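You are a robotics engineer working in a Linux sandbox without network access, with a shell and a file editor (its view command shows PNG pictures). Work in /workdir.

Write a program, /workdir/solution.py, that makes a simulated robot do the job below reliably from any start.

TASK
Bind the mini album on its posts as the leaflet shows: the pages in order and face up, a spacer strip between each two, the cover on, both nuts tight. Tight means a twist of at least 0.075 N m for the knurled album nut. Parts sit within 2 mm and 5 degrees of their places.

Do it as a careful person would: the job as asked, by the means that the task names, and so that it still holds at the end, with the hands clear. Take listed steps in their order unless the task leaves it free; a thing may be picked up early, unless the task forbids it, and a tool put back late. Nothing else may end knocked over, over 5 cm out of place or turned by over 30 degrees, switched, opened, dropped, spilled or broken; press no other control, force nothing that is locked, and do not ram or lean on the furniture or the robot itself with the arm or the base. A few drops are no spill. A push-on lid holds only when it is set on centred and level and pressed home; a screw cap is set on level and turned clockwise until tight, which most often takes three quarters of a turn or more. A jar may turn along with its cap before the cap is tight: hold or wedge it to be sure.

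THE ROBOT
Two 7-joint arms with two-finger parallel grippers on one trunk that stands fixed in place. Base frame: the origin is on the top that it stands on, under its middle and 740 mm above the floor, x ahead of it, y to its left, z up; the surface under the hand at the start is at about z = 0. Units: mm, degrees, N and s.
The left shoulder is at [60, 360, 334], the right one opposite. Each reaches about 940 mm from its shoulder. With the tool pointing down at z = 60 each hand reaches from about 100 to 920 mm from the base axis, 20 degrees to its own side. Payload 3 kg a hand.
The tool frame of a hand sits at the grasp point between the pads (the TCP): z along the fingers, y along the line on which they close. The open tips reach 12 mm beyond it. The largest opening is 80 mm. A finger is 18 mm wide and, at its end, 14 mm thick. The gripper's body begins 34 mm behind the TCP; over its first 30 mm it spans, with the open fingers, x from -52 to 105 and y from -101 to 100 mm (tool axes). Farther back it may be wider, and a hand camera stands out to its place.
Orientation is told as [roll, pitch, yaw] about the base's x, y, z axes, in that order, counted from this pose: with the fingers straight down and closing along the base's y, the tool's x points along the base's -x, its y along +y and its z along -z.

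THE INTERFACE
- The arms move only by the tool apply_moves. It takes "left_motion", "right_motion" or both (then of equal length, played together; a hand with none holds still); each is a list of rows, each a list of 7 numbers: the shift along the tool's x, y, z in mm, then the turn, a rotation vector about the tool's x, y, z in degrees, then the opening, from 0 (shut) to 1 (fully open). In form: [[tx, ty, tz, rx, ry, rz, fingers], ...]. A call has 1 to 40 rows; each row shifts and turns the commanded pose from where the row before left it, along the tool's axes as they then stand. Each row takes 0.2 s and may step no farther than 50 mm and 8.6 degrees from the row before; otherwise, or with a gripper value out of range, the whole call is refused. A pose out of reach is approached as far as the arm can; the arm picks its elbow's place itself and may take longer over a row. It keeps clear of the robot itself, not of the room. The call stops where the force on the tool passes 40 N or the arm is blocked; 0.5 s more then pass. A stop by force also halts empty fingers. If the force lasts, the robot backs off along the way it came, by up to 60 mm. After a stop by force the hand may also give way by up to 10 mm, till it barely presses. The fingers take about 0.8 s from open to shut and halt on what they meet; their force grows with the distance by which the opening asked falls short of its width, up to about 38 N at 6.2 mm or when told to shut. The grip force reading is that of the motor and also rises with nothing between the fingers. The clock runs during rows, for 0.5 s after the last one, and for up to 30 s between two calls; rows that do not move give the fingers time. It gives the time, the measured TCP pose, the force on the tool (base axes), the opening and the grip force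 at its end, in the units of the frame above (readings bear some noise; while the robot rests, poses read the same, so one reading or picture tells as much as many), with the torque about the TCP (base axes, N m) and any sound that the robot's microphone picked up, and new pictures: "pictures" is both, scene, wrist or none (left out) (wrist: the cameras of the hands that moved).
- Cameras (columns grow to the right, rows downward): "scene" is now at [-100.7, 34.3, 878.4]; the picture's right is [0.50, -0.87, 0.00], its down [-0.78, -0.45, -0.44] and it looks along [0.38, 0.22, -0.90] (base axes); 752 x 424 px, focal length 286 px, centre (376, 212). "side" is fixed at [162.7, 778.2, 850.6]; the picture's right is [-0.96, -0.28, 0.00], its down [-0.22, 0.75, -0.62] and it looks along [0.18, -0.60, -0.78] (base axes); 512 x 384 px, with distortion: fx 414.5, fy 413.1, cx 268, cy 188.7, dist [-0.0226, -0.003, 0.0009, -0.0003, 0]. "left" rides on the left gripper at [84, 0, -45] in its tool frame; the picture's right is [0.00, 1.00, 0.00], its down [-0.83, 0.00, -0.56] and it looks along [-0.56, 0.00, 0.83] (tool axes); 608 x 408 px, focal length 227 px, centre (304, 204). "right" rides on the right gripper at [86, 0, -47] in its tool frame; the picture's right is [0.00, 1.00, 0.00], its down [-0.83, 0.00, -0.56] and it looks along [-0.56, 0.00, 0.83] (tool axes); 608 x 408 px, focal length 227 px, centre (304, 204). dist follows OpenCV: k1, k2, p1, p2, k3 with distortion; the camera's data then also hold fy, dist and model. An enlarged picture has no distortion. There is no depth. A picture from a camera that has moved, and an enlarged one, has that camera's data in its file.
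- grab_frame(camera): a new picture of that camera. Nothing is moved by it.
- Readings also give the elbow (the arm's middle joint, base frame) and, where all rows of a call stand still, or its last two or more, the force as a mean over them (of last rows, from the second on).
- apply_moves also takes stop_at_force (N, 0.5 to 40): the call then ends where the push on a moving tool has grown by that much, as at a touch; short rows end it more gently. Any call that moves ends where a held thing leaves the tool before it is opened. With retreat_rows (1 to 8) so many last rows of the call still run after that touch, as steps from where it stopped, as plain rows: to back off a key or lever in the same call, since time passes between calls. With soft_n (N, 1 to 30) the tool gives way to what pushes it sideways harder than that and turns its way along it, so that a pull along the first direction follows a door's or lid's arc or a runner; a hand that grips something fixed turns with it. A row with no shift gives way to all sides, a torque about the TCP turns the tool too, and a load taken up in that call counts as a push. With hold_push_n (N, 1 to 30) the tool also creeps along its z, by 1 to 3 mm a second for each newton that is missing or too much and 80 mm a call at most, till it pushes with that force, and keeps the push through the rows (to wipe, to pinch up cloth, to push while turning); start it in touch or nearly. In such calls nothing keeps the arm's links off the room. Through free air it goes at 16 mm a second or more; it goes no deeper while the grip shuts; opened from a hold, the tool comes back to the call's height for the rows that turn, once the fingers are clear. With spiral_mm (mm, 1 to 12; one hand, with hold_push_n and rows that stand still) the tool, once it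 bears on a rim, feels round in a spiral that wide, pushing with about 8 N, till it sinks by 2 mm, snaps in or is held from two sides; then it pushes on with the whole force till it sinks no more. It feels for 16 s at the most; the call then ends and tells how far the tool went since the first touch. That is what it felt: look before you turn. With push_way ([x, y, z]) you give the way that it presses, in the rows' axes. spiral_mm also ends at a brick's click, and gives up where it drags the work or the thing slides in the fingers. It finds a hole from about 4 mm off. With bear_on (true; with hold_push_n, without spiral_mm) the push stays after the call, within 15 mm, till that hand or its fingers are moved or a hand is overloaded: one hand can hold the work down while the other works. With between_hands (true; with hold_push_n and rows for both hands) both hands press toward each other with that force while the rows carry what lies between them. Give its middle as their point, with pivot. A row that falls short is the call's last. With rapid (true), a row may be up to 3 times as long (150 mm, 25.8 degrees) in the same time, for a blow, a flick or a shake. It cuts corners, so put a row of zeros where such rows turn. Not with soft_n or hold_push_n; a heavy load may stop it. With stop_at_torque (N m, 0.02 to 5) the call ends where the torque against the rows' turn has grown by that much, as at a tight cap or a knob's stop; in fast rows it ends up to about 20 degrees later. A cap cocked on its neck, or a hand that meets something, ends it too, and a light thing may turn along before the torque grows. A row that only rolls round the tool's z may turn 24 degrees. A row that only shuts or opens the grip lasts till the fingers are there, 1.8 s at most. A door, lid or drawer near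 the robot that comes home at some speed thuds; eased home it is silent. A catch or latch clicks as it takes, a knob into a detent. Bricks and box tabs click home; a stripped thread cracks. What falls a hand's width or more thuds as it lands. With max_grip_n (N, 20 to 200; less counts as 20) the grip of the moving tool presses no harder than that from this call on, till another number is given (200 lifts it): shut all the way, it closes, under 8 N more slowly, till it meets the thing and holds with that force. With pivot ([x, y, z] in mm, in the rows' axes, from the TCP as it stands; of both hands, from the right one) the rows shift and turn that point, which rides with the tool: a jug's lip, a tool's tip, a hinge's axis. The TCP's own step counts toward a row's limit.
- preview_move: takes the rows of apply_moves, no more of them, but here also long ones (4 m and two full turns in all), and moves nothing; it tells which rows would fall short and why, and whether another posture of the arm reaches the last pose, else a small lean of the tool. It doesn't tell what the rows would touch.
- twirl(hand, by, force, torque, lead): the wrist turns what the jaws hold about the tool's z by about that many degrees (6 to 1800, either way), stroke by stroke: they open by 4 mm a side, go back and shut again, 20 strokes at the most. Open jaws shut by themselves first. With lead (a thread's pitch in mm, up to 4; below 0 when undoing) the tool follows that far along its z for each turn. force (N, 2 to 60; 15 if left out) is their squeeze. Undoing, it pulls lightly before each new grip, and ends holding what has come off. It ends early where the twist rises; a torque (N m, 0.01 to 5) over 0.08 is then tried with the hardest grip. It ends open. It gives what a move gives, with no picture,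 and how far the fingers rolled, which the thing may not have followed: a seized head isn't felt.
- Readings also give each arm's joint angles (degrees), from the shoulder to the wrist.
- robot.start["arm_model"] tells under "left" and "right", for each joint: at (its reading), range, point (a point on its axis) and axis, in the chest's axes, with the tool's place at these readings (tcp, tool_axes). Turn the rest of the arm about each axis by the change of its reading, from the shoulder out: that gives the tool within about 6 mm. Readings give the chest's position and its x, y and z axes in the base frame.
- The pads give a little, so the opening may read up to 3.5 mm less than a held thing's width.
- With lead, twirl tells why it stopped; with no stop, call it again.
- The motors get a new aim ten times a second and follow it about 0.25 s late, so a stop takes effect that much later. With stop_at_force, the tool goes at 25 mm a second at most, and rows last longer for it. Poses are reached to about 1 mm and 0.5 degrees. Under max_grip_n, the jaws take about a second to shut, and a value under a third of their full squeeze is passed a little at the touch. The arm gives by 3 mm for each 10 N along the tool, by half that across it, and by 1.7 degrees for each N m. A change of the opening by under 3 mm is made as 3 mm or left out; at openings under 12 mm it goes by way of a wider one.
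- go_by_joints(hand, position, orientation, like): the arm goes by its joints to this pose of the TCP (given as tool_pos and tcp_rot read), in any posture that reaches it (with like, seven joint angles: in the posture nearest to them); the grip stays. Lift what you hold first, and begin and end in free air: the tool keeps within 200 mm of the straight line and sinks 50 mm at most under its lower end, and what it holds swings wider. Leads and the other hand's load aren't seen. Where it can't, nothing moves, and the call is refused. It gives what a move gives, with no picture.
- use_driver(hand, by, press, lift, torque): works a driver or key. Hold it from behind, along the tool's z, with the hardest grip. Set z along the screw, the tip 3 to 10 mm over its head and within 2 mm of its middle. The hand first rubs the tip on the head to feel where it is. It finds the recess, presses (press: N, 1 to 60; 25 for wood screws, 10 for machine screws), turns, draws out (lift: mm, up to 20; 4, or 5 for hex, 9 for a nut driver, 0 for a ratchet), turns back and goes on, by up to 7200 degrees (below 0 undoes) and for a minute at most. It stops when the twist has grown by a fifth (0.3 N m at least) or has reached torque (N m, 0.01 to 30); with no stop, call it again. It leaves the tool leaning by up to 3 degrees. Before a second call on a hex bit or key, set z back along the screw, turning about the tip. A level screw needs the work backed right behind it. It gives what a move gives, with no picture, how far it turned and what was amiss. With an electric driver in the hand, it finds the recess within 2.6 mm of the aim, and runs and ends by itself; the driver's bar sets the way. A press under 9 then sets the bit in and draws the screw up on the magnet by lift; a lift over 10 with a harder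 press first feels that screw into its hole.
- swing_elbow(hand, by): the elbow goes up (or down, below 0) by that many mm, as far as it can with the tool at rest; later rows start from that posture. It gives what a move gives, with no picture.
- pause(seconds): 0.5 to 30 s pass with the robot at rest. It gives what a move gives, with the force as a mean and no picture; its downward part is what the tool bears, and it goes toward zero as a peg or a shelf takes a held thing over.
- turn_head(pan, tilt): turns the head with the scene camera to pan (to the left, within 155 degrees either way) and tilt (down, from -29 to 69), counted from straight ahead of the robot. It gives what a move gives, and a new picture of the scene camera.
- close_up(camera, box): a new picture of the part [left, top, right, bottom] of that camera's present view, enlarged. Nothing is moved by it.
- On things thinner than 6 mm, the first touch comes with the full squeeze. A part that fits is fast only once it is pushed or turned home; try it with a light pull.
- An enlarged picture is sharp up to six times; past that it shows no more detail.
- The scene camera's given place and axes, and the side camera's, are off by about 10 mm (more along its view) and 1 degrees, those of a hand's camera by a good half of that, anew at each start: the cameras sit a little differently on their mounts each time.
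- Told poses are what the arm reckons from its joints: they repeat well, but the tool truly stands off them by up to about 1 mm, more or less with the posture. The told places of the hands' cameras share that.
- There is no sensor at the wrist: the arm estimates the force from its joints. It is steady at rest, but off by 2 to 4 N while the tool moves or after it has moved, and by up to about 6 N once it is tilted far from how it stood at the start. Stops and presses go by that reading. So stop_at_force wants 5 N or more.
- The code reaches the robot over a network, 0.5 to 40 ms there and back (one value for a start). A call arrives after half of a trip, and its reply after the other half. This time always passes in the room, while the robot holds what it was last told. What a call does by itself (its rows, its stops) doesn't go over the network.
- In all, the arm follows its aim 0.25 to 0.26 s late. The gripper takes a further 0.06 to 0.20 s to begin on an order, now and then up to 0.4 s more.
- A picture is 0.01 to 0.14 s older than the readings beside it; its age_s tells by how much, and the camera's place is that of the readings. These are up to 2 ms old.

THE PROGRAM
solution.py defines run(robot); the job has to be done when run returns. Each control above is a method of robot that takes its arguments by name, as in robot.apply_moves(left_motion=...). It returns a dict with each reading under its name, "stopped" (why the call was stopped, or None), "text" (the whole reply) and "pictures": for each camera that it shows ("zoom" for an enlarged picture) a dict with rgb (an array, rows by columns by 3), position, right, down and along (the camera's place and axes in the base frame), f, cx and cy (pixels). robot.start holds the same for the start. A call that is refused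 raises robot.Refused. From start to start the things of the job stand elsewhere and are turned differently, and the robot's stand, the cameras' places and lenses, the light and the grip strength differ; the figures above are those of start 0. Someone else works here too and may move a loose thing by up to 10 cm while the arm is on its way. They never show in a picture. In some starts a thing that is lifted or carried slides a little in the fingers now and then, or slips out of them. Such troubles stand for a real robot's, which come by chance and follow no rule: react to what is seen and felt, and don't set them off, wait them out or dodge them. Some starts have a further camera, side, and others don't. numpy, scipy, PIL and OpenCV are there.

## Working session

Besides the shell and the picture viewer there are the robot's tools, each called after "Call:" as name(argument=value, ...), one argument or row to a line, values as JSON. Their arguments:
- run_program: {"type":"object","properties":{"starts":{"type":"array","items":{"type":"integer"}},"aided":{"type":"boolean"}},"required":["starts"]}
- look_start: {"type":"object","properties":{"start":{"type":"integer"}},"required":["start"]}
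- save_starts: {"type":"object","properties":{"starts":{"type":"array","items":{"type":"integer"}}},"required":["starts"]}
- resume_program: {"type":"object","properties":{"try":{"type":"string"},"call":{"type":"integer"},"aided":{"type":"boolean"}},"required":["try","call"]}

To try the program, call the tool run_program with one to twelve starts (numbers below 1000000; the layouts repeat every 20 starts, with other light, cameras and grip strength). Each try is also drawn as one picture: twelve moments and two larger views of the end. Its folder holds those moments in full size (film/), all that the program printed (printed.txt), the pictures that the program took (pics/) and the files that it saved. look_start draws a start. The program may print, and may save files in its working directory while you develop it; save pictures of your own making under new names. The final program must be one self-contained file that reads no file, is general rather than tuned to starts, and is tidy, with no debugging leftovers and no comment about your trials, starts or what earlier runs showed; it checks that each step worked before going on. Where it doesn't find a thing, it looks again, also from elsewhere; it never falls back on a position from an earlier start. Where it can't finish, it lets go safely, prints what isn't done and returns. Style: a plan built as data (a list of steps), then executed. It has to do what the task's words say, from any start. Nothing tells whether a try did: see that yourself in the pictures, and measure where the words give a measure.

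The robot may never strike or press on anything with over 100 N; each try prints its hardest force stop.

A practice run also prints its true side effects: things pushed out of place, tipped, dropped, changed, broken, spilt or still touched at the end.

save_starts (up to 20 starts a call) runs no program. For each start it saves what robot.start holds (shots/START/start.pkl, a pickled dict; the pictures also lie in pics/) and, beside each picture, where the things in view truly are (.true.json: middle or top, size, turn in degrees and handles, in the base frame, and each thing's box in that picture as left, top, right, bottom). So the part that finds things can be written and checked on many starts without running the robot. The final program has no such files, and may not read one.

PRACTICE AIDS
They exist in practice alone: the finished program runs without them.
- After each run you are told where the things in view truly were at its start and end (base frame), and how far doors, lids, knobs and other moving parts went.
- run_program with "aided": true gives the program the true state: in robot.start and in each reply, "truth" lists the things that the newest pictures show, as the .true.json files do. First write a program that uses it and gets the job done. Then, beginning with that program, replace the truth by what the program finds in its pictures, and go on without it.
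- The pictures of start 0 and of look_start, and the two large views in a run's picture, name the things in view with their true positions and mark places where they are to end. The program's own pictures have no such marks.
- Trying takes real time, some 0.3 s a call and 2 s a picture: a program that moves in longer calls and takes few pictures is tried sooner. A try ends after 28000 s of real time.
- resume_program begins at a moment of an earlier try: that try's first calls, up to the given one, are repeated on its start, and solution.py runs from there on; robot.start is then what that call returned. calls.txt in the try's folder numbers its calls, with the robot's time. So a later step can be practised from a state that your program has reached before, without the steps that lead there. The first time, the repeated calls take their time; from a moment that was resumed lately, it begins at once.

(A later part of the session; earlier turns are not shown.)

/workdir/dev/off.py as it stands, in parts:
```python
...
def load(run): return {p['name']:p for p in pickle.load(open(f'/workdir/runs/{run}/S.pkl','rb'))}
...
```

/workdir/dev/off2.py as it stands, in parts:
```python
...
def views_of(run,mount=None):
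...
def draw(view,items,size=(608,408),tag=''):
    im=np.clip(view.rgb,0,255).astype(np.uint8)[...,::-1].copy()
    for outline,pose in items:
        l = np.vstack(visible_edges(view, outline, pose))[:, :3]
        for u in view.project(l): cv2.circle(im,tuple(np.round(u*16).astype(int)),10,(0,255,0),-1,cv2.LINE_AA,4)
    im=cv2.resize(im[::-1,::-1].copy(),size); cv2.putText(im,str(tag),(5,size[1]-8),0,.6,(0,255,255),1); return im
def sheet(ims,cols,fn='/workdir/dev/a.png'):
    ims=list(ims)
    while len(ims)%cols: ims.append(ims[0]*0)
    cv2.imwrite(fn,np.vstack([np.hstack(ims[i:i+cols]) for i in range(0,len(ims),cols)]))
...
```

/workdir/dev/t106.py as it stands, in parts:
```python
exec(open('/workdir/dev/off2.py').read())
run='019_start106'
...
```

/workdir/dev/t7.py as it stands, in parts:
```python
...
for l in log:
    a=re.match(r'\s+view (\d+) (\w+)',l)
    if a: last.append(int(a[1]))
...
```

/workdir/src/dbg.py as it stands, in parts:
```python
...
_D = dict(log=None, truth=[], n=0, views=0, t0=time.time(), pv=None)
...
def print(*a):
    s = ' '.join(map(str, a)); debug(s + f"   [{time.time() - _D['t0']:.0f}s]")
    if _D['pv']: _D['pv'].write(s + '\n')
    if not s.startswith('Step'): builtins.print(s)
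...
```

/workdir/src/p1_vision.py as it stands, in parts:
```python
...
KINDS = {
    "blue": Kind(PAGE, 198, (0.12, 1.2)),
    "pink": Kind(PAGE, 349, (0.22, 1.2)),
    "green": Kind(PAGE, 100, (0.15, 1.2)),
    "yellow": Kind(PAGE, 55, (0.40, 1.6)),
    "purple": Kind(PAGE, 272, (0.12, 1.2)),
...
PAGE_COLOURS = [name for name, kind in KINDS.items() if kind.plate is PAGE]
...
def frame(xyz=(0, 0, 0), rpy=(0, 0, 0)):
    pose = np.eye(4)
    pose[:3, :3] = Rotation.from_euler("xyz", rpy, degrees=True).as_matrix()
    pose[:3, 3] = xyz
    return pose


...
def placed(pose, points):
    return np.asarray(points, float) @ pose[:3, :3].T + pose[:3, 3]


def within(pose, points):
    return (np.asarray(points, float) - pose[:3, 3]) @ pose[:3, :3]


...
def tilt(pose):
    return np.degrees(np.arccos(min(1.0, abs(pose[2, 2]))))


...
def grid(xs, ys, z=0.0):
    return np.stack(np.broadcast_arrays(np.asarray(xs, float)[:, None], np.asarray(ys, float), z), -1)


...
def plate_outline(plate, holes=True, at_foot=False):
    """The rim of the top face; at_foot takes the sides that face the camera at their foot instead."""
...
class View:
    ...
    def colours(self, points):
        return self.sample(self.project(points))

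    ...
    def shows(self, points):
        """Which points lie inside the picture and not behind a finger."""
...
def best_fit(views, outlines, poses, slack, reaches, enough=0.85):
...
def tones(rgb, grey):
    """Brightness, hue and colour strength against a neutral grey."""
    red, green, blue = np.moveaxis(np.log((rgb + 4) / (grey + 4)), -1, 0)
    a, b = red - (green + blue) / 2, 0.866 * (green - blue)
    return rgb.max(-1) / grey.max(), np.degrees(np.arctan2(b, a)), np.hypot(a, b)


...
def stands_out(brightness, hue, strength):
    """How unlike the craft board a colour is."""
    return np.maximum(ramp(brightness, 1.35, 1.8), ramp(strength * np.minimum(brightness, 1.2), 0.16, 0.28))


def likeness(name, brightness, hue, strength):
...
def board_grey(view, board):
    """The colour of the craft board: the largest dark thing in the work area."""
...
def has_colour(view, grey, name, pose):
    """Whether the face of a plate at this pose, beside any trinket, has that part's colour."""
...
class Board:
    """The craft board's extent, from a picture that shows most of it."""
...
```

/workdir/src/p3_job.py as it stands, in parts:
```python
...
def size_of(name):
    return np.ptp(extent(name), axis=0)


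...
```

View /workdir/start0/pics/000_scene.png

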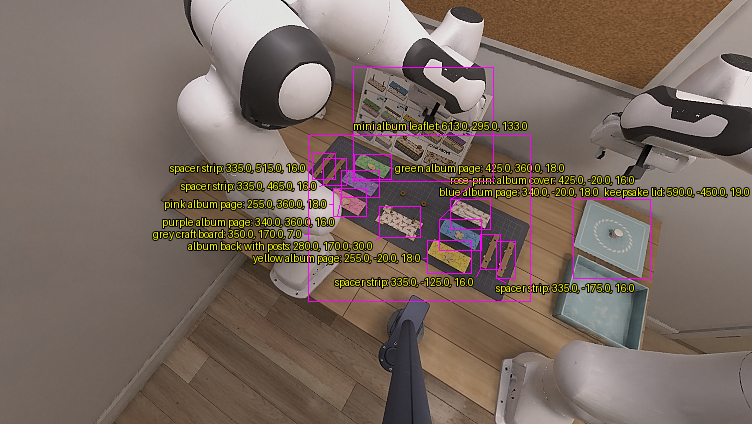

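```bash
cd /workdir; cat > dev/t122.py <<'E'
import pickle,sys,glob
for run in sorted(glob.glob('runs/*/views.pkl')):
    out=[]
    try:
        with open(run,'rb') as f:
            while True:
                try: p=pickle.load(f)
                except EOFError: break
                out.append(p)
    except Exception as e: print(run,e); continue
    last=None
    for p in out:
        if not p.get('truth'): continue
        b=[t for t in p['truth'] if 'craft board' in t['name']]
        if b:
            c=b[0]['centre']
            if last and max(abs(c[0]-last[0]),abs(c[1]-last[1]))>3: print(run,p['n'],last,c,b[0]['yaw'],p['pose'][:3,3].round(0),[ (t['name'][:8],t['centre'],t['yaw']) for t in p['truth']])
            last=c
E
python3 dev/t122.py | cut -c1-900; grep -n "view 6[0-9] \|view 7[0-9] \|view 8[0-9] " runs/020_start122/log.txt | head -40 | cut -c1-100;  dev/lg 020_start122 "Step 9" 24; cat runs/020_start122/printed.txt | tail -20 | cut -c1-300
```

```text
199:    view 60 right [279.8 170.0 74.9] h89.8 t0.2 f1071
206:    view 61 right [279.6 170.1 60.4] h90.3 t0.4 f389
207:    view 62 right [279.6 170.1 60.4] h90.3 t0.4 f1073
213:    view 63 right [267.8 170.2 92.0] h89.8 t0.1 f434
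214:    view 64 right [330.9 169.9 92.5] h90.1 t0.3 f437
221:    view 65 right [284.2 66.0 119.4] h93.2 t30.1 f399
222:    view 66 right [284.2 66.0 119.4] h93.2 t30.1 f227
225:    view 67 right [283.3 59.6 83.8] h91.2 t8.1 f468
226:    view 68 right [283.3 59.6 83.8] h91.2 t8.1 f227
228:    view 69 right [283.8 58.2 46.2] h90.1 t9.3 f434
232:    view 70 right [297.6 170.2 74.9] h90.4 t0.2 f387
233:    view 71 right [297.6 170.2 74.9] h90.4 t0.2 f1136
240:    view 72 right [298.2 170.8 58.0] h90.1 t6.5 f359
241:    view 73 right [298.2 170.8 58.0] h90.1 t6.5 f1136
246:    view 74 right [268.0 170.7 92.1] h89.8 t0.4 f435
247:    view 75 right [330.5 169.8 92.3] h89.9 t0.2 f436
250:    view 76 right [267.9 170.3 92.0] h90.3 t0.3 f437
251:    view 77 right [330.2 170.0 92.2] h89.9 t0.3 f435
254:    view 78 right [268.6 169.9 92.0] h89.9 t0.2 f437
255:    view 79 right [330.2 170.4 91.9] h89.9 t0.3 f434
258:    view 80 right [268.0 170.0 92.0] h90.1 t0.0 f436
259:    view 81 right [329.9 170.4 92.1] h90.1 t0.0 f435
Step 9: put on page 2   [478s]
    by joints right [329.8 -619.9 299.5] h-45.0 t0.1 [-44.0, -28.5, 0.1, 152.2, 0.0, 56.4, 1.1] None
  choice ('left', False, (30, 50, 90)) [-43.9, -28.7, 0.0, 152.4, -0.1, 56.2, 1.1]
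  look pink [254.9 361.0 16.4] h0.3 t0.0  TRUE [255.0, 360.0, 18.0] y-90.0 t0 z[14.0, 21.0]
  choice ('left', False, (30, 50, 90)) [-97.0, -75.7, 91.7, 173.6, 89.8, 105.9, -0.8]
  close pink [254.9 361.0 16.5] h0.3 t0.0 s 1.00  TRUE [255.0, 360.0, 18.0] y-90.0 t0 z[14.0, 21.0]
  grip overlap 4.2 width 53.1 hand [255.4 410.7 22.5] h90.1 t30.4
  held pink s 1.00 change [-0.38  0.37  0.04  0.04  0.16  0.31] at [340.5 -17.5 41.7] h0.4 t0.1  TRUE [341.0, -18.0, 43.0] y-90.0 t0 z[39.0, 46.0]
    stopped left [340.0 31.6 22.8] h89.7 t30.4 w 53.1: force row 6
    by joints left [409.8 -110.4 280.0] h-45.2 t0.3 [53.2, 9.4, 0.1, 114.4, 0.3, 56.2, 8.0] None
    by joints left [329.5 620.2 300.1] h44.9 t0.2 [-43.9, -28.7, -0.1, 152.3, 0.1, 56.2, 0.9] None
    by joints right [409.9 110.5 280.0] h45.1 t0.1 [54.7, 9.4, -1.4, 114.4, 0.3, 56.1, 8.0] None
  choice ('right', True, (0, 0, 90)) [54.7, 9.4, -1.4, 114.4, 0.3, 56.1, 8.0]
  look pink [339.4 -19.0 17.4] h-0.4 t0.2  TRUE [340.0, -19.0, 18.0] y-90.0 t0 z[14.0, 21.0]
  choice ('right', True, (0, 0, 90)) [48.2, 11.7, 2.3, 148.3, -2.1, 20.1, -37.5]
  close pink [339.4 -19.1 17.4] h-0.4 t0.1 s 1.00  TRUE [340.0, -19.0, 18.0] y-90.0 t0 z[14.0, 21.0]
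  grip overlap 4.5 width 52.8 hand [339.4 -18.9 25.0] h89.8 t0.3
  held pink s 0.97 change [ 0.11 -0.04 -0.11  0.1   0.18 -0.2 ] at [279.6 169.9 66.8] h-0.4 t0.4  TRUE [280.0, 170.0, 67.0] y-90.0 t0 z[63.0, 71.0]
  held pink s 0.94 change [-0.44  0.1   0.36  0.03 -0.09  0.01] at [279.1 170.0 52.5] h0.1 t0.2  TRUE [279.0, 170.0, 53.0] y-90.0 t0 z[49.0, 57.0]
  engaged [[-0.5, -40.2, 38.4], [-0.8, 39.8, 38.2]] F [-0.8, -0.8, -1.8]
    stopped right [279.7 169.7 29.8] h89.8 t0.1 w 52.8: force row 11
  lowered gap 0.7 F [-2.5, -1.1, 2.3]
  top pink s 0.89 off [-0.22 -0.6  -0.09] tilt 0.7  TRUE [280.0, 170.0, 22.0] y-90.0 t0 z[18.0, 26.0]
  posts [298.2 170.1 11.2] h-0.0 t0.0 s 0.88  TRUE [280.0, 170.0, 30.0] y-90.0 t0 z[6.0, 53.0]
The leaflet's order: blue, pink, green, yellow, purple
  INJECT drop blue back 64 stack 0
  Trying again: the blue slipped out of the fingers
  INJECT drop spacer back 122 stack 3.0
Stopped: the spacer does not lie flat on the stack
Not done: put on spacer 2; put on page 3; put on spacer 3; put on page 4; put on spacer 4; put on page 5; put on the cover; screw the first nut tight; screw the second nut tight; make sure the first nut is still tight; clear the handsTraceback (most recent call last):
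  File "/workdir/dev/t122.py", line 17, in <module>
    if last and max(abs(c[0]-last[0]),abs(c[1]-last[1]))>3: print(run,p['n'],last,c,b[0]['yaw'],p['pose'][:3,3].round(0),[ (t['name'][:8],t['centre'],t['yaw']) for t in p['truth']])
                                                                                                                                                      ~^^^^^^^
KeyError: 'yaw'
```

```bash
cd /workdir; sed -i "s/b\[0\]\['yaw'\]/b[0].get('yaw')/; s/t\['centre'\],t\['yaw'\])/t.get('centre'),t.get('yaw'))/; s/c=b\[0\]\['centre'\]/c=b[0].get('centre') or last/" dev/t122.py; python3 dev/t122.py | cut -c1-700
```

```text
runs/020_start122/views.pkl 70 [350.0, 170.0, 7.0] [353.0, 258.0, 7.0] -91.0 [298. 170.  75.] [('blue alb', [289.0, 267.0, 43.0], -86.0), ('spacer s', [345.0, 553.0, 16.0], -1.0), ('pink alb', [289.0, 273.0, 54.0], -86.0), ('spacer s', [298.0, 171.0, 67.0], 90.0), ('green al', [433.0, 446.0, 18.0], -91.0), ('spacer s', [347.0, 603.0, 16.0], -2.0), ('yellow a', [253.0, 70.0, 18.0], -92.0), ('spacer s', [329.0, -87.0, 16.0], -1.0), ('purple a', [348.0, 448.0, 16.0], -91.0), ('rose-pri', [423.0, 66.0, 16.0], -91.0), ('knurled ', [400.0, 306.0, 12.0], 74.0), ('knurled ', [382.0, 217.0, 12.0], -92.0), ('album ba', [288.0, 273.0, 57.0], -86.0), ('grey cra', [353.0, 258.0, 7.0], -91.0), ('mini alb'
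runs/020_start122/views.pkl 72 [353.0, 258.0, 7.0] [354.0, 263.0, 7.0] -92.0 [298. 171.  58.] [('blue alb', [289.0, 268.0, 31.0], -86.0), ('spacer s', [347.0, 558.0, 16.0], -2.0), ('pink alb', [288.0, 270.0, 41.0], -87.0), ('spacer s', [298.0, 171.0, 50.0], 90.0), ('green al', [434.0, 451.0, 18.0], -92.0), ('spacer s', [348.0, 608.0, 16.0], -2.0), ('yellow a', [254.0, 76.0, 18.0], -92.0), ('spacer s', [329.0, -82.0, 16.0], -2.0), ('purple a', [349.0, 453.0, 16.0], -92.0), ('rose-pri', [423.0, 71.0, 16.0], -92.0), ('knurled ', [401.0, 312.0, 12.0], 74.0), ('knurled ', [383.0, 222.0, 12.0], -92.0), ('album ba', [288.0, 271.0, 46.0], -86.0), ('grey cra', [354.0, 263.0, 7.0], -92.0), ('mini alb'
```

```bash
cd /workdir; for r in 121 123 125; do echo == $r; dev/lg 020_start$r "INJECT drop spacer" 12; done; echo == 127; dev/lg 020_start127 "INJECT drop spacer" 24
```

```text
== 121
  INJECT drop spacer back 71 stack 3.0   [315s]
  LOST spacer at [285.9 114.2 67.1] h-0.3 t0.3 t 260.2
  fell to [289.0 104.2 20.4] h0.9 t15.4  TRUE [288.0, 104.0, 18.0] y91.0 t17 z[13.0, 24.0]
  top spacer s 0.58 off [-0.27  0.42 -3.44] tilt 2.2  TRUE [288.0, 104.0, 18.0] y91.0 t17 z[13.0, 24.0]
  Trying again: the spacer slipped out of the fingers   [336s]
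  choice ('right', True, (0, 0, 90)) [53.3, 29.0, 9.5, 117.1, -8.2, 34.5, -21.7]
  look spacer [288.8 104.7 19.0] h1.2 t17.9  TRUE [288.0, 104.0, 18.0] y91.0 t17 z[13.0, 24.0]
  choice ('right', True, (0, -43, 90)) [40.3, 23.7, 20.1, 127.7, 8.1, 38.3, -38.0]
  look spacer [289.2 102.8 21.3] h1.3 t16.8  TRUE [288.0, 104.0, 18.0] y91.0 t17 z[13.0, 24.0]
  close spacer [289.1 103.2 20.8] h1.2 t16.9 s 0.94  TRUE [288.0, 104.0, 18.0] y91.0 t17 z[13.0, 24.0]
  grip overlap 5.2 width 16.0 hand [291.8 60.0 26.4] h91.6 t16.8
  held spacer s 0.96 change [ 0.33 -2.06  0.57 -0.36  0.31  0.25] at [300.0 168.3 67.5] h0.5 t0.8  TRUE [299.0, 171.0, 64.0] y90.0 t0 z[62.0, 67.0]
== 123
  INJECT drop spacer back 6 stack 3.0   [312s]
  LOST spacer at [292.4 169.3 68.1] h0.5 t0.2 t 242.1
  fell to [287.4 172.1 22.3] h-1.0 t14.9  TRUE [287.0, 172.0, 19.0] y89.0 t23 z[14.0, 24.0]
  top spacer s 0.54 off [ 0.92 -1.28  2.25] tilt 0.3  TRUE [287.0, 172.0, 19.0] y89.0 t23 z[14.0, 24.0]
  Trying again: the spacer slipped out of the fingers   [344s]
  choice ('right', True, (0, 0, 90)) [58.7, 28.8, 4.2, 117.1, -3.8, 34.3, -24.6]
  look spacer [287.8 169.2 26.0] h-1.0 t19.6  TRUE [287.0, 172.0, 19.0] y89.0 t23 z[14.0, 24.0]
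  choice ('right', True, (0, 0, 90)) [51.0, 30.0, 13.4, 115.3, 9.6, 42.6, -33.6]
  close spacer [287.9 170.1 22.9] h-1.0 t22.2 s 0.66  TRUE [287.0, 172.0, 19.0] y89.0 t23 z[14.0, 24.0]
    stopped right [289.9 170.8 33.3] h89.0 t21.8 w 30.5: force row 5
  grip overlap 1.6 width 0.0 hand [290.8 169.7 32.2] h89.2 t22.1
  Trying again: the fingers did not get hold of the spacer   [369s]
== 125
  INJECT drop spacer back 21 stack 3.0   [333s]
  LOST spacer at [284.3 164.4 66.7] h0.2 t0.2 t 261.5
  fell to [288.3 161.9 21.9] h0.2 t22.3  TRUE [287.0, 163.0, 19.0] y90.0 t24 z[14.0, 25.0]
  top spacer s 0.55 off [ 0.35  0.34 -3.09] tilt 2.4  TRUE [287.0, 163.0, 19.0] y90.0 t24 z[14.0, 25.0]
  Trying again: the spacer slipped out of the fingers   [360s]
  Trying again: the spacer lies out of reach   [360s]
    by joints right [329.4 -620.1 299.6] h-45.1 t0.2 [-44.3, -28.7, 0.4, 152.4, 0.0, 56.2, 1.1] None
  choice ('left', False, (0, 0, 90)) [-43.7, -28.5, -0.2, 152.1, -0.2, 56.6, 1.1]
  look spacer [333.1 515.1 18.4] h-89.8 t1.3  TRUE [335.0, 515.0, 16.0] y0.0 t0 z[14.0, 18.0]
  choice ('left', False, (0, 0, 90)) [-29.2, -2.0, -0.4, 170.9, -3.1, 10.6, -26.6]
  close spacer [333.1 515.0 18.4] h-89.8 t0.3 s 0.98  TRUE [335.0, 515.0, 16.0] y0.0 t0 z[14.0, 18.0]
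  grip overlap 6.4 width 16.2 hand [332.1 514.8 24.1] h0.4 t0.2
== 127
  INJECT drop spacer back 117 stack 3.0   [314s]
  LOST spacer at [284.4 69.9 68.2] h-0.2 t0.2 t 244.3
  fell to [291.2 61.3 17.3] h1.6 t29.3  TRUE [289.0, 61.0, 17.0] y92.0 t34 z[6.0, 28.0]
  top spacer s 0.57 off [ 0.66  0.31 -2.32] tilt 3.4  TRUE [289.0, 61.0, 17.0] y92.0 t34 z[6.0, 28.0]
  Trying again: the spacer slipped out of the fingers   [340s]
    by joints right [330.4 -620.0 300.6] h-44.8 t0.2 [-43.5, -28.6, -0.5, 152.2, 0.0, 56.3, 0.9] None
    by joints right [409.7 110.2 279.8] h45.1 t0.1 [52.2, 9.4, 1.2, 114.4, -0.3, 56.1, 8.5] None
  Trying again: the spacer lies out of reach   [348s]
    by joints right [330.1 -620.2 300.1] h-45.1 t0.2 [-43.9, -28.5, -0.1, 152.2, 0.2, 56.3, 1.1] None
  choice ('left', False, (0, 0, 90)) [-43.8, -28.4, -0.3, 152.1, 0.0, 56.4, 1.0]
  look spacer [335.5 514.3 18.4] h-89.9 t0.5  TRUE [335.0, 515.0, 16.0] y0.0 t0 z[14.0, 18.0]
  choice ('left', False, (0, 0, 90)) [-33.1, -2.2, 2.6, 171.1, -11.5, 10.1, -19.0]
  close spacer [335.6 514.2 18.1] h-90.0 t0.3 s 0.99  TRUE [335.0, 515.0, 16.0] y0.0 t0 z[14.0, 18.0]
  grip overlap 6.5 width 16.3 hand [335.3 514.2 23.6] h-0.4 t0.2
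  held spacer s 1.00 change [ 1.33 -2.03 -0.42  0.19 -0.05 -0.32] at [343.9 -20.4 43.8] h-0.0 t0.3  TRUE [342.0, -19.0, 42.0] y90.0 t0 z[40.0, 44.0]
    stopped left [339.6 -16.4 23.5] h90.2 t0.3 w 16.3: force row 7
    by joints left [330.1 620.2 299.7] h44.8 t0.2 [-43.8, -28.5, -0.2, 152.2, 0.1, 56.3, 0.8] None
    by joints right [410.6 110.5 280.2] h44.8 t0.3 [55.7, 9.6, -2.4, 114.2, 0.1, 56.3, 8.5] None
  choice ('right', True, (0, 0, 90)) [55.7, 9.6, -2.4, 114.2, 0.1, 56.3, 8.5]
  look spacer [339.8 -17.2 19.1] h-0.1 t0.2  TRUE [339.0, -17.0, 16.0] y90.0 t0 z[14.0, 18.0]
  choice ('right', True, (0, 0, 90)) [48.7, 12.0, 1.8, 148.2, -0.6, 19.8, -39.1]
  close spacer [339.9 -17.0 18.2] h-0.1 t0.8 s 0.90  TRUE [339.0, -17.0, 16.0] y90.0 t0 z[14.0, 18.0]
  grip overlap 6.1 width 16.3 hand [339.8 -17.4 24.2] h90.2 t0.2
  held spacer s 0.97 change [ 0.39 -0.44  0.1   0.08 -0.28 -0.24] at [300.1 171.4 67.6] h-0.1 t0.3  TRUE [299.0, 171.0, 66.0] y90.0 t0 z[63.0, 68.0]
```

```bash
cd /workdir; cat > dev/t123.py <<'E'
exec(open('/workdir/dev/off2.py').read())
V=views_of('020_start123'); v=V[0]
for i in range(len(V)):
    pass
import re
log=open('runs/020_start123/log.txt').read()
k=log.index('INJECT drop spacer'); ns=[int(x) for x in re.findall(r'view (\d+)',log[k:])][:6]
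print(ns)
ims=[draw(V[n],[],tag=n) for n in (ns[0],ns[1],ns[3])]
top=v.colours(grid(np.arange(500,200,-0.75),np.arange(420,-36,-0.75),17))
ims.append(cv2.resize(top[...,::-1].astype(np.uint8),(608,408)))
sheet(ims,2)
E
python3 dev/t123.py
```

```text
[31, 32, 33, 34, 35, 36]
```

View /workdir/dev/a.png

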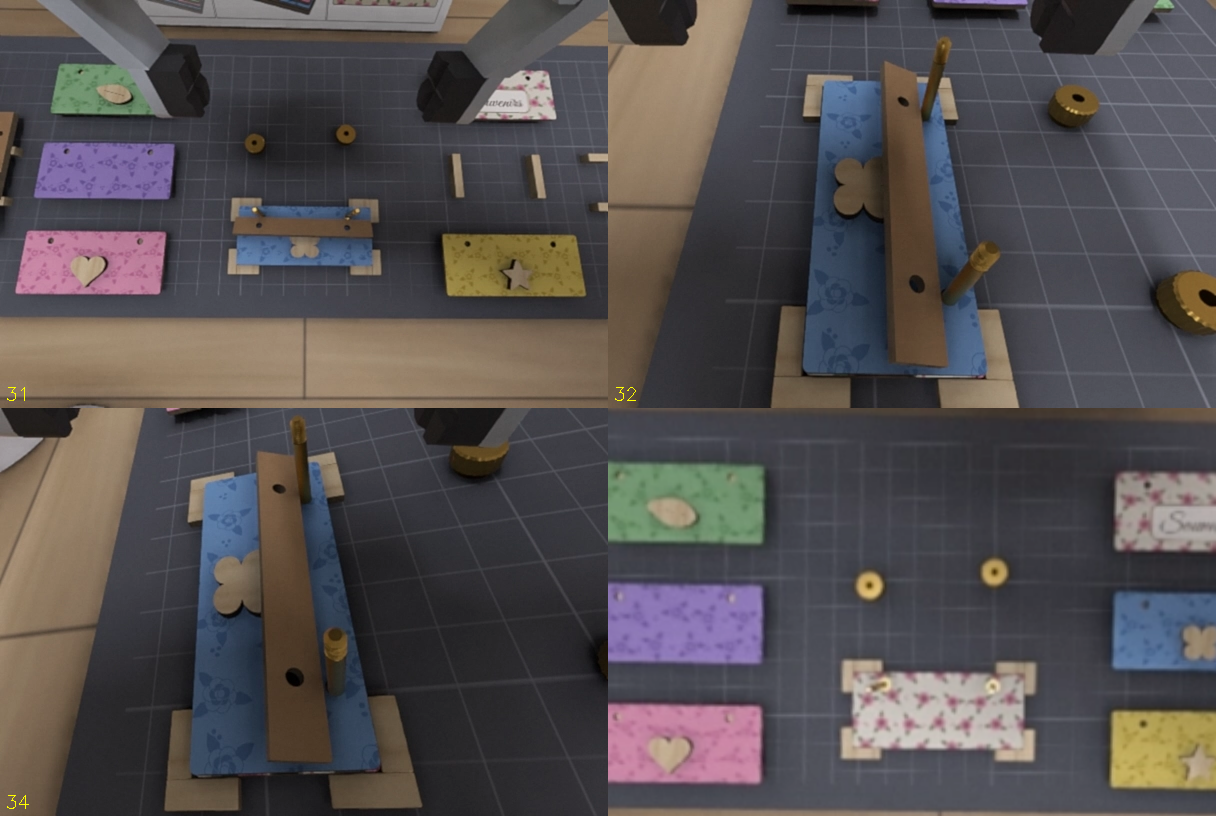

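```bash
cd /workdir; cat > dev/ttop.py <<'E'
exec(open('/workdir/dev/off2.py').read())
import re
from multiprocessing import Pool
_D['echo']=False
SEQ=['blue','spacer','pink','spacer','green','spacer','yellow','spacer','purple','cover']
def test(views,album,height,name,board):
    plate=KINDS[name].plate
    seat, spine = album@frame((-plate.hole_x,0,height+plate.thickness)), frame((plate.hole_x, 0, 0))
    starts = [seat @ spine @ frame((0, 0, rise), (0, -droop, 0)) @ np.linalg.inv(spine)
              for rise, droop in ((0, 0), (4, 0), (5, 6), (10, 12), (18, 15), (26, 15), (12, 0), (30, 0))]
    outline = plate_outline(plate, holes=False)
    pose, share = best_fit(views, [outline], starts, (1, 1, 3, 3, 3, 1), (3, 2, 1, 0.6), 0.8)
    x, y, hang = within(seat @ spine, (pose @ spine)[:3, 3])
    col=[int(has_colour(v,board_grey(v,board),name,pose)) for v in views]
    return share,np.hypot(x,y),hang,tilt(pose),col
def do(run):
    out=[]
    try:
        log=open(f'runs/{run}/log.txt').read().split('\n'); V=views_of(run)
    except Exception: return out
    ns=[];step=0;done=set()
    for l in log:
        m=re.match(r'Step (\d+)',l)
        if m: step=int(m[1])
        m=re.match(r'    view (\d+)',l)
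        if m: ns.append(int(m[1]))
        m=re.match(r'  top (\w+) s',l)
        if m and 7<=step<=16 and step not in done and os.path.exists(f'runs/{run}/ck{step:02d}.pkl'):
            done.add(step)
            ck=pickle.load(open(f'runs/{run}/ck{step:02d}.pkl','rb')); b=Board.__new__(Board); b.__dict__.update(ck['board'])
            views=[V[n] for n in ns[-2:]]; k=step-7; h=sum(size_of(n)[2] for n in SEQ[:k])
            out.append((run,step,'pos',SEQ[k],*test(views,ck['album'],h,SEQ[k],b)))
            if k<9: out.append((run,step,'neg',SEQ[k+1],*test(views,ck['album'],h+size_of(SEQ[k])[2],SEQ[k+1],b)))
    return out
runs=[os.path.basename(r) for r in sorted(glob.glob('runs/01[678]_*'))]
with Pool(os.cpu_count()) as p: res=[r for o in p.map(do,runs,1) for r in o]
pickle.dump(res,open('dev/ttop.pkl','wb'))
for kind in ('pos','neg'):
    for name in sorted(set(SEQ)):
        R=[r for r in res if r[2]==kind and r[3]==name]
        if R: print(kind,name,len(R),'share',np.percentile([r[4] for r in R],[0,10,50,90,100]),'hang',np.percentile([r[6] for r in R],[0,10,50,90,100]),'col',np.bincount([sum(r[8]) for r in R],minlength=3))
E
nproc; time python3 dev/ttop.py
```

```text
2
pos blue 18 share [0.75 0.92 0.95 0.97 0.98] hang [-0.76 -0.59 -0.16  0.35  0.51] col [ 0  0 18]
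pos cover 18 share [0.74 0.78 0.92 0.94 0.96] hang [-0.35 -0.32  0.05  1.61  2.08] col [ 0  0 18]
pos green 18 share [0.82 0.88 0.94 0.97 0.97] hang [-0.39 -0.3   0.03  0.49  0.73] col [ 0  0 18]
pos pink 18 share [0.87 0.9  0.93 0.94 0.96] hang [-0.49 -0.38  0.06  0.59  0.97] col [ 0  0 18]
pos purple 18 share [0.78 0.85 0.97 0.98 0.99] hang [-0.33 -0.26 -0.01  0.26  0.72] col [3 6 9]
pos spacer 72 share [0.77 0.83 0.9  0.95 0.97] hang [-0.61 -0.29  0.17  0.54 29.87] col [ 0  0 72]
pos yellow 18 share [0.79 0.93 0.98 0.98 1.  ] hang [-0.38 -0.17  0.14  0.49  0.56] col [ 0  0 18]
neg cover 18 share [0.6  0.77 0.96 0.98 0.99] hang [-4.33 -4.23 -3.98 -3.07 -2.28] col [18  0  0]
neg green 18 share [0.51 0.54 0.64 0.73 0.75] hang [-3.9  -2.22  1.49  4.05  4.67] col [18  0  0]
neg pink 18 share [0.53 0.57 0.66 0.73 0.77] hang [-4.65 -3.45 -3.04  0.37  1.93] col [18  0  0]
neg purple 18 share [0.56 0.58 0.63 0.67 0.69] hang [-3.55 -2.97 -1.78 -0.87  2.81] col [18  0  0]
neg spacer 72 share [0.48 0.58 0.69 0.75 0.77] hang [-5.   -4.03 -3.47 -2.27  1.  ] col [72  0  0]
neg yellow 18 share [0.53 0.6  0.66 0.74 0.76] hang [-3.42 -3.34 -2.64 -2.22 -1.68] col [18  0  0]
real	0m39.009s
user	1m13.859s
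sys	0m0.610s
```

```bash
cd /workdir; cat > dev/ttop2.py <<'E'
exec(open('/workdir/dev/off2.py').read())
import re
_D['echo']=False
res=pickle.load(open('dev/ttop.pkl','rb')); ims=[]
for r in res:
    if r[2]=='pos' and r[3]=='purple':
        run=r[0]; log=open(f'runs/{run}/log.txt').read(); k=log.index('  top purple')
        ns=[int(x) for x in re.findall(r'    view (\d+)',log[:k])][-2:]; V=views_of(run)
        ck=pickle.load(open(f'runs/{run}/ck15.pkl','rb')); b=Board.__new__(Board); b.__dict__.update(ck['board'])
        pose=ck['album']@frame((-18.5,0,31))
        for n in ns[:1]:
            view=V[n]; grey=board_grey(view,b)
            points = placed(pose, grid(np.linspace(-0.8, 0.8, 12) * 27, np.r_[-58:-22:2, 24:60:2]))
            colours = view.colours(points)[view.shows(points)]; sh=tones(colours,grey)
            print(run,r[8],grey.round(0),np.median(colours,0).round(0),[round(float(np.median(s)),2) for s in sh],round(stands_out(*sh).mean(),2),{k[:2]:round(float(likeness(k,*sh).mean()),2) for k in PAGE_COLOURS+['cover'] if likeness(k,*sh).mean()>.02})
E
python3 dev/ttop2.py
```

```text
017_start17 [0, 1] [77. 70. 80.] [88. 69. 98.] [1.24, -82.0, 0.2] 0.67 {'ye': 0.04, 'pu': 0.84}
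017_start19 [0, 1] [88. 72. 84.] [96. 73. 98.] [1.15, -96.96, 0.15] 0.43 {'ye': 0.04, 'pu': 0.48}
017_start26 [1, 1] [68. 60. 65.] [90. 64. 83.] [1.35, -86.22, 0.22] 0.81 {'ye': 0.04, 'pu': 0.88}
017_start28 [0, 1] [94. 80. 90.] [102.  76. 105.] [1.13, -83.45, 0.2] 0.58 {'ye': 0.04, 'pu': 0.74}
017_start37 [1, 1] [77. 72. 82.] [ 90.  71. 104.] [1.28, -81.14, 0.23] 0.86 {'ye': 0.04, 'pu': 0.92}
017_start39 [1, 1] [74. 71. 79.] [ 91.  72. 110.] [1.4, -86.7, 0.27] 0.99 {'ye': 0.03, 'pu': 0.95}
017_start6 [1, 1] [90. 81. 82.] [116.  88. 112.] [1.3, -83.29, 0.23] 0.89 {'ye': 0.04, 'pu': 0.93}
017_start8 [1, 1] [75. 69. 77.] [88. 67. 96.] [1.25, -79.04, 0.22] 0.83 {'ye': 0.04, 'pu': 0.91}
018_start22 [1, 0] [86. 82. 93.] [ 98.  80. 117.] [1.27, -84.45, 0.23] 0.84 {'ye': 0.03, 'pu': 0.91}
018_start23 [1, 1] [78. 75. 81.] [101.  81. 115.] [1.44, -82.01, 0.25] 0.97 {'ye': 0.04, 'pu': 0.94}
018_start25 [1, 0] [107.  95. 100.] [122.  92. 123.] [1.17, -84.17, 0.22] 0.79 {'ye': 0.04, 'pu': 0.89}
018_start33 [0, 0] [ 91.  82. 100.] [104.  83. 122.] [1.25, -85.43, 0.19] 0.61 {'ye': 0.04, 'pu': 0.76}
018_start34 [0, 0] [83. 74. 86.] [ 96.  74. 107.] [1.26, -86.86, 0.19] 0.61 {'ye': 0.03, 'pu': 0.76}
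018_start35 [0, 0] [100.  90. 104.] [117.  91. 131.] [1.3, -87.9, 0.2] 0.68 {'ye': 0.04, 'pu': 0.81}
018_start38 [1, 1] [85. 80. 93.] [ 98.  79. 116.] [1.26, -80.82, 0.22] 0.81 {'ye': 0.04, 'pu': 0.92}
018_start57 [0, 1] [91. 77. 97.] [ 96.  74. 106.] [1.09, -83.8, 0.13] 0.27 {'ye': 0.03, 'pu': 0.29}
018_start59 [1, 1] [82. 83. 96.] [ 95.  79. 121.] [1.27, -82.74, 0.24] 0.93 {'ye': 0.04, 'pu': 0.94}
018_start79 [1, 1] [74. 66. 71.] [85. 66. 89.] [1.24, -86.32, 0.21] 0.74 {'ye': 0.04, 'pu': 0.87}
```

```bash
cd /workdir; sed -i "s/col=\[int(has_colour(v,board_grey(v,board),name,pose)) for v in views\]/col=[int(has_colour(v,board.grey,name,pose)) for v in views]/; s/views=\[V\[n\] for n in ns\[-2:\]\];/b.grey=board_grey(V[0],b); views=[V[n] for n in ns[-2:]];/" dev/ttop.py; python3 dev/ttop.py | sed 's/share.*col/col/'
```

```text
pos blue 18 col [ 0  0 18]
pos cover 18 col [ 0  1 17]
pos green 18 col [ 0  0 18]
pos pink 18 col [ 0  0 18]
pos purple 18 col [ 0  0 18]
pos spacer 72 col [ 0  0 72]
pos yellow 18 col [ 0  0 18]
neg cover 18 col [18  0  0]
neg green 18 col [18  0  0]
neg pink 18 col [18  0  0]
neg purple 18 col [18  0  0]
neg spacer 72 col [72  0  0]
neg yellow 18 col [18  0  0]
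```

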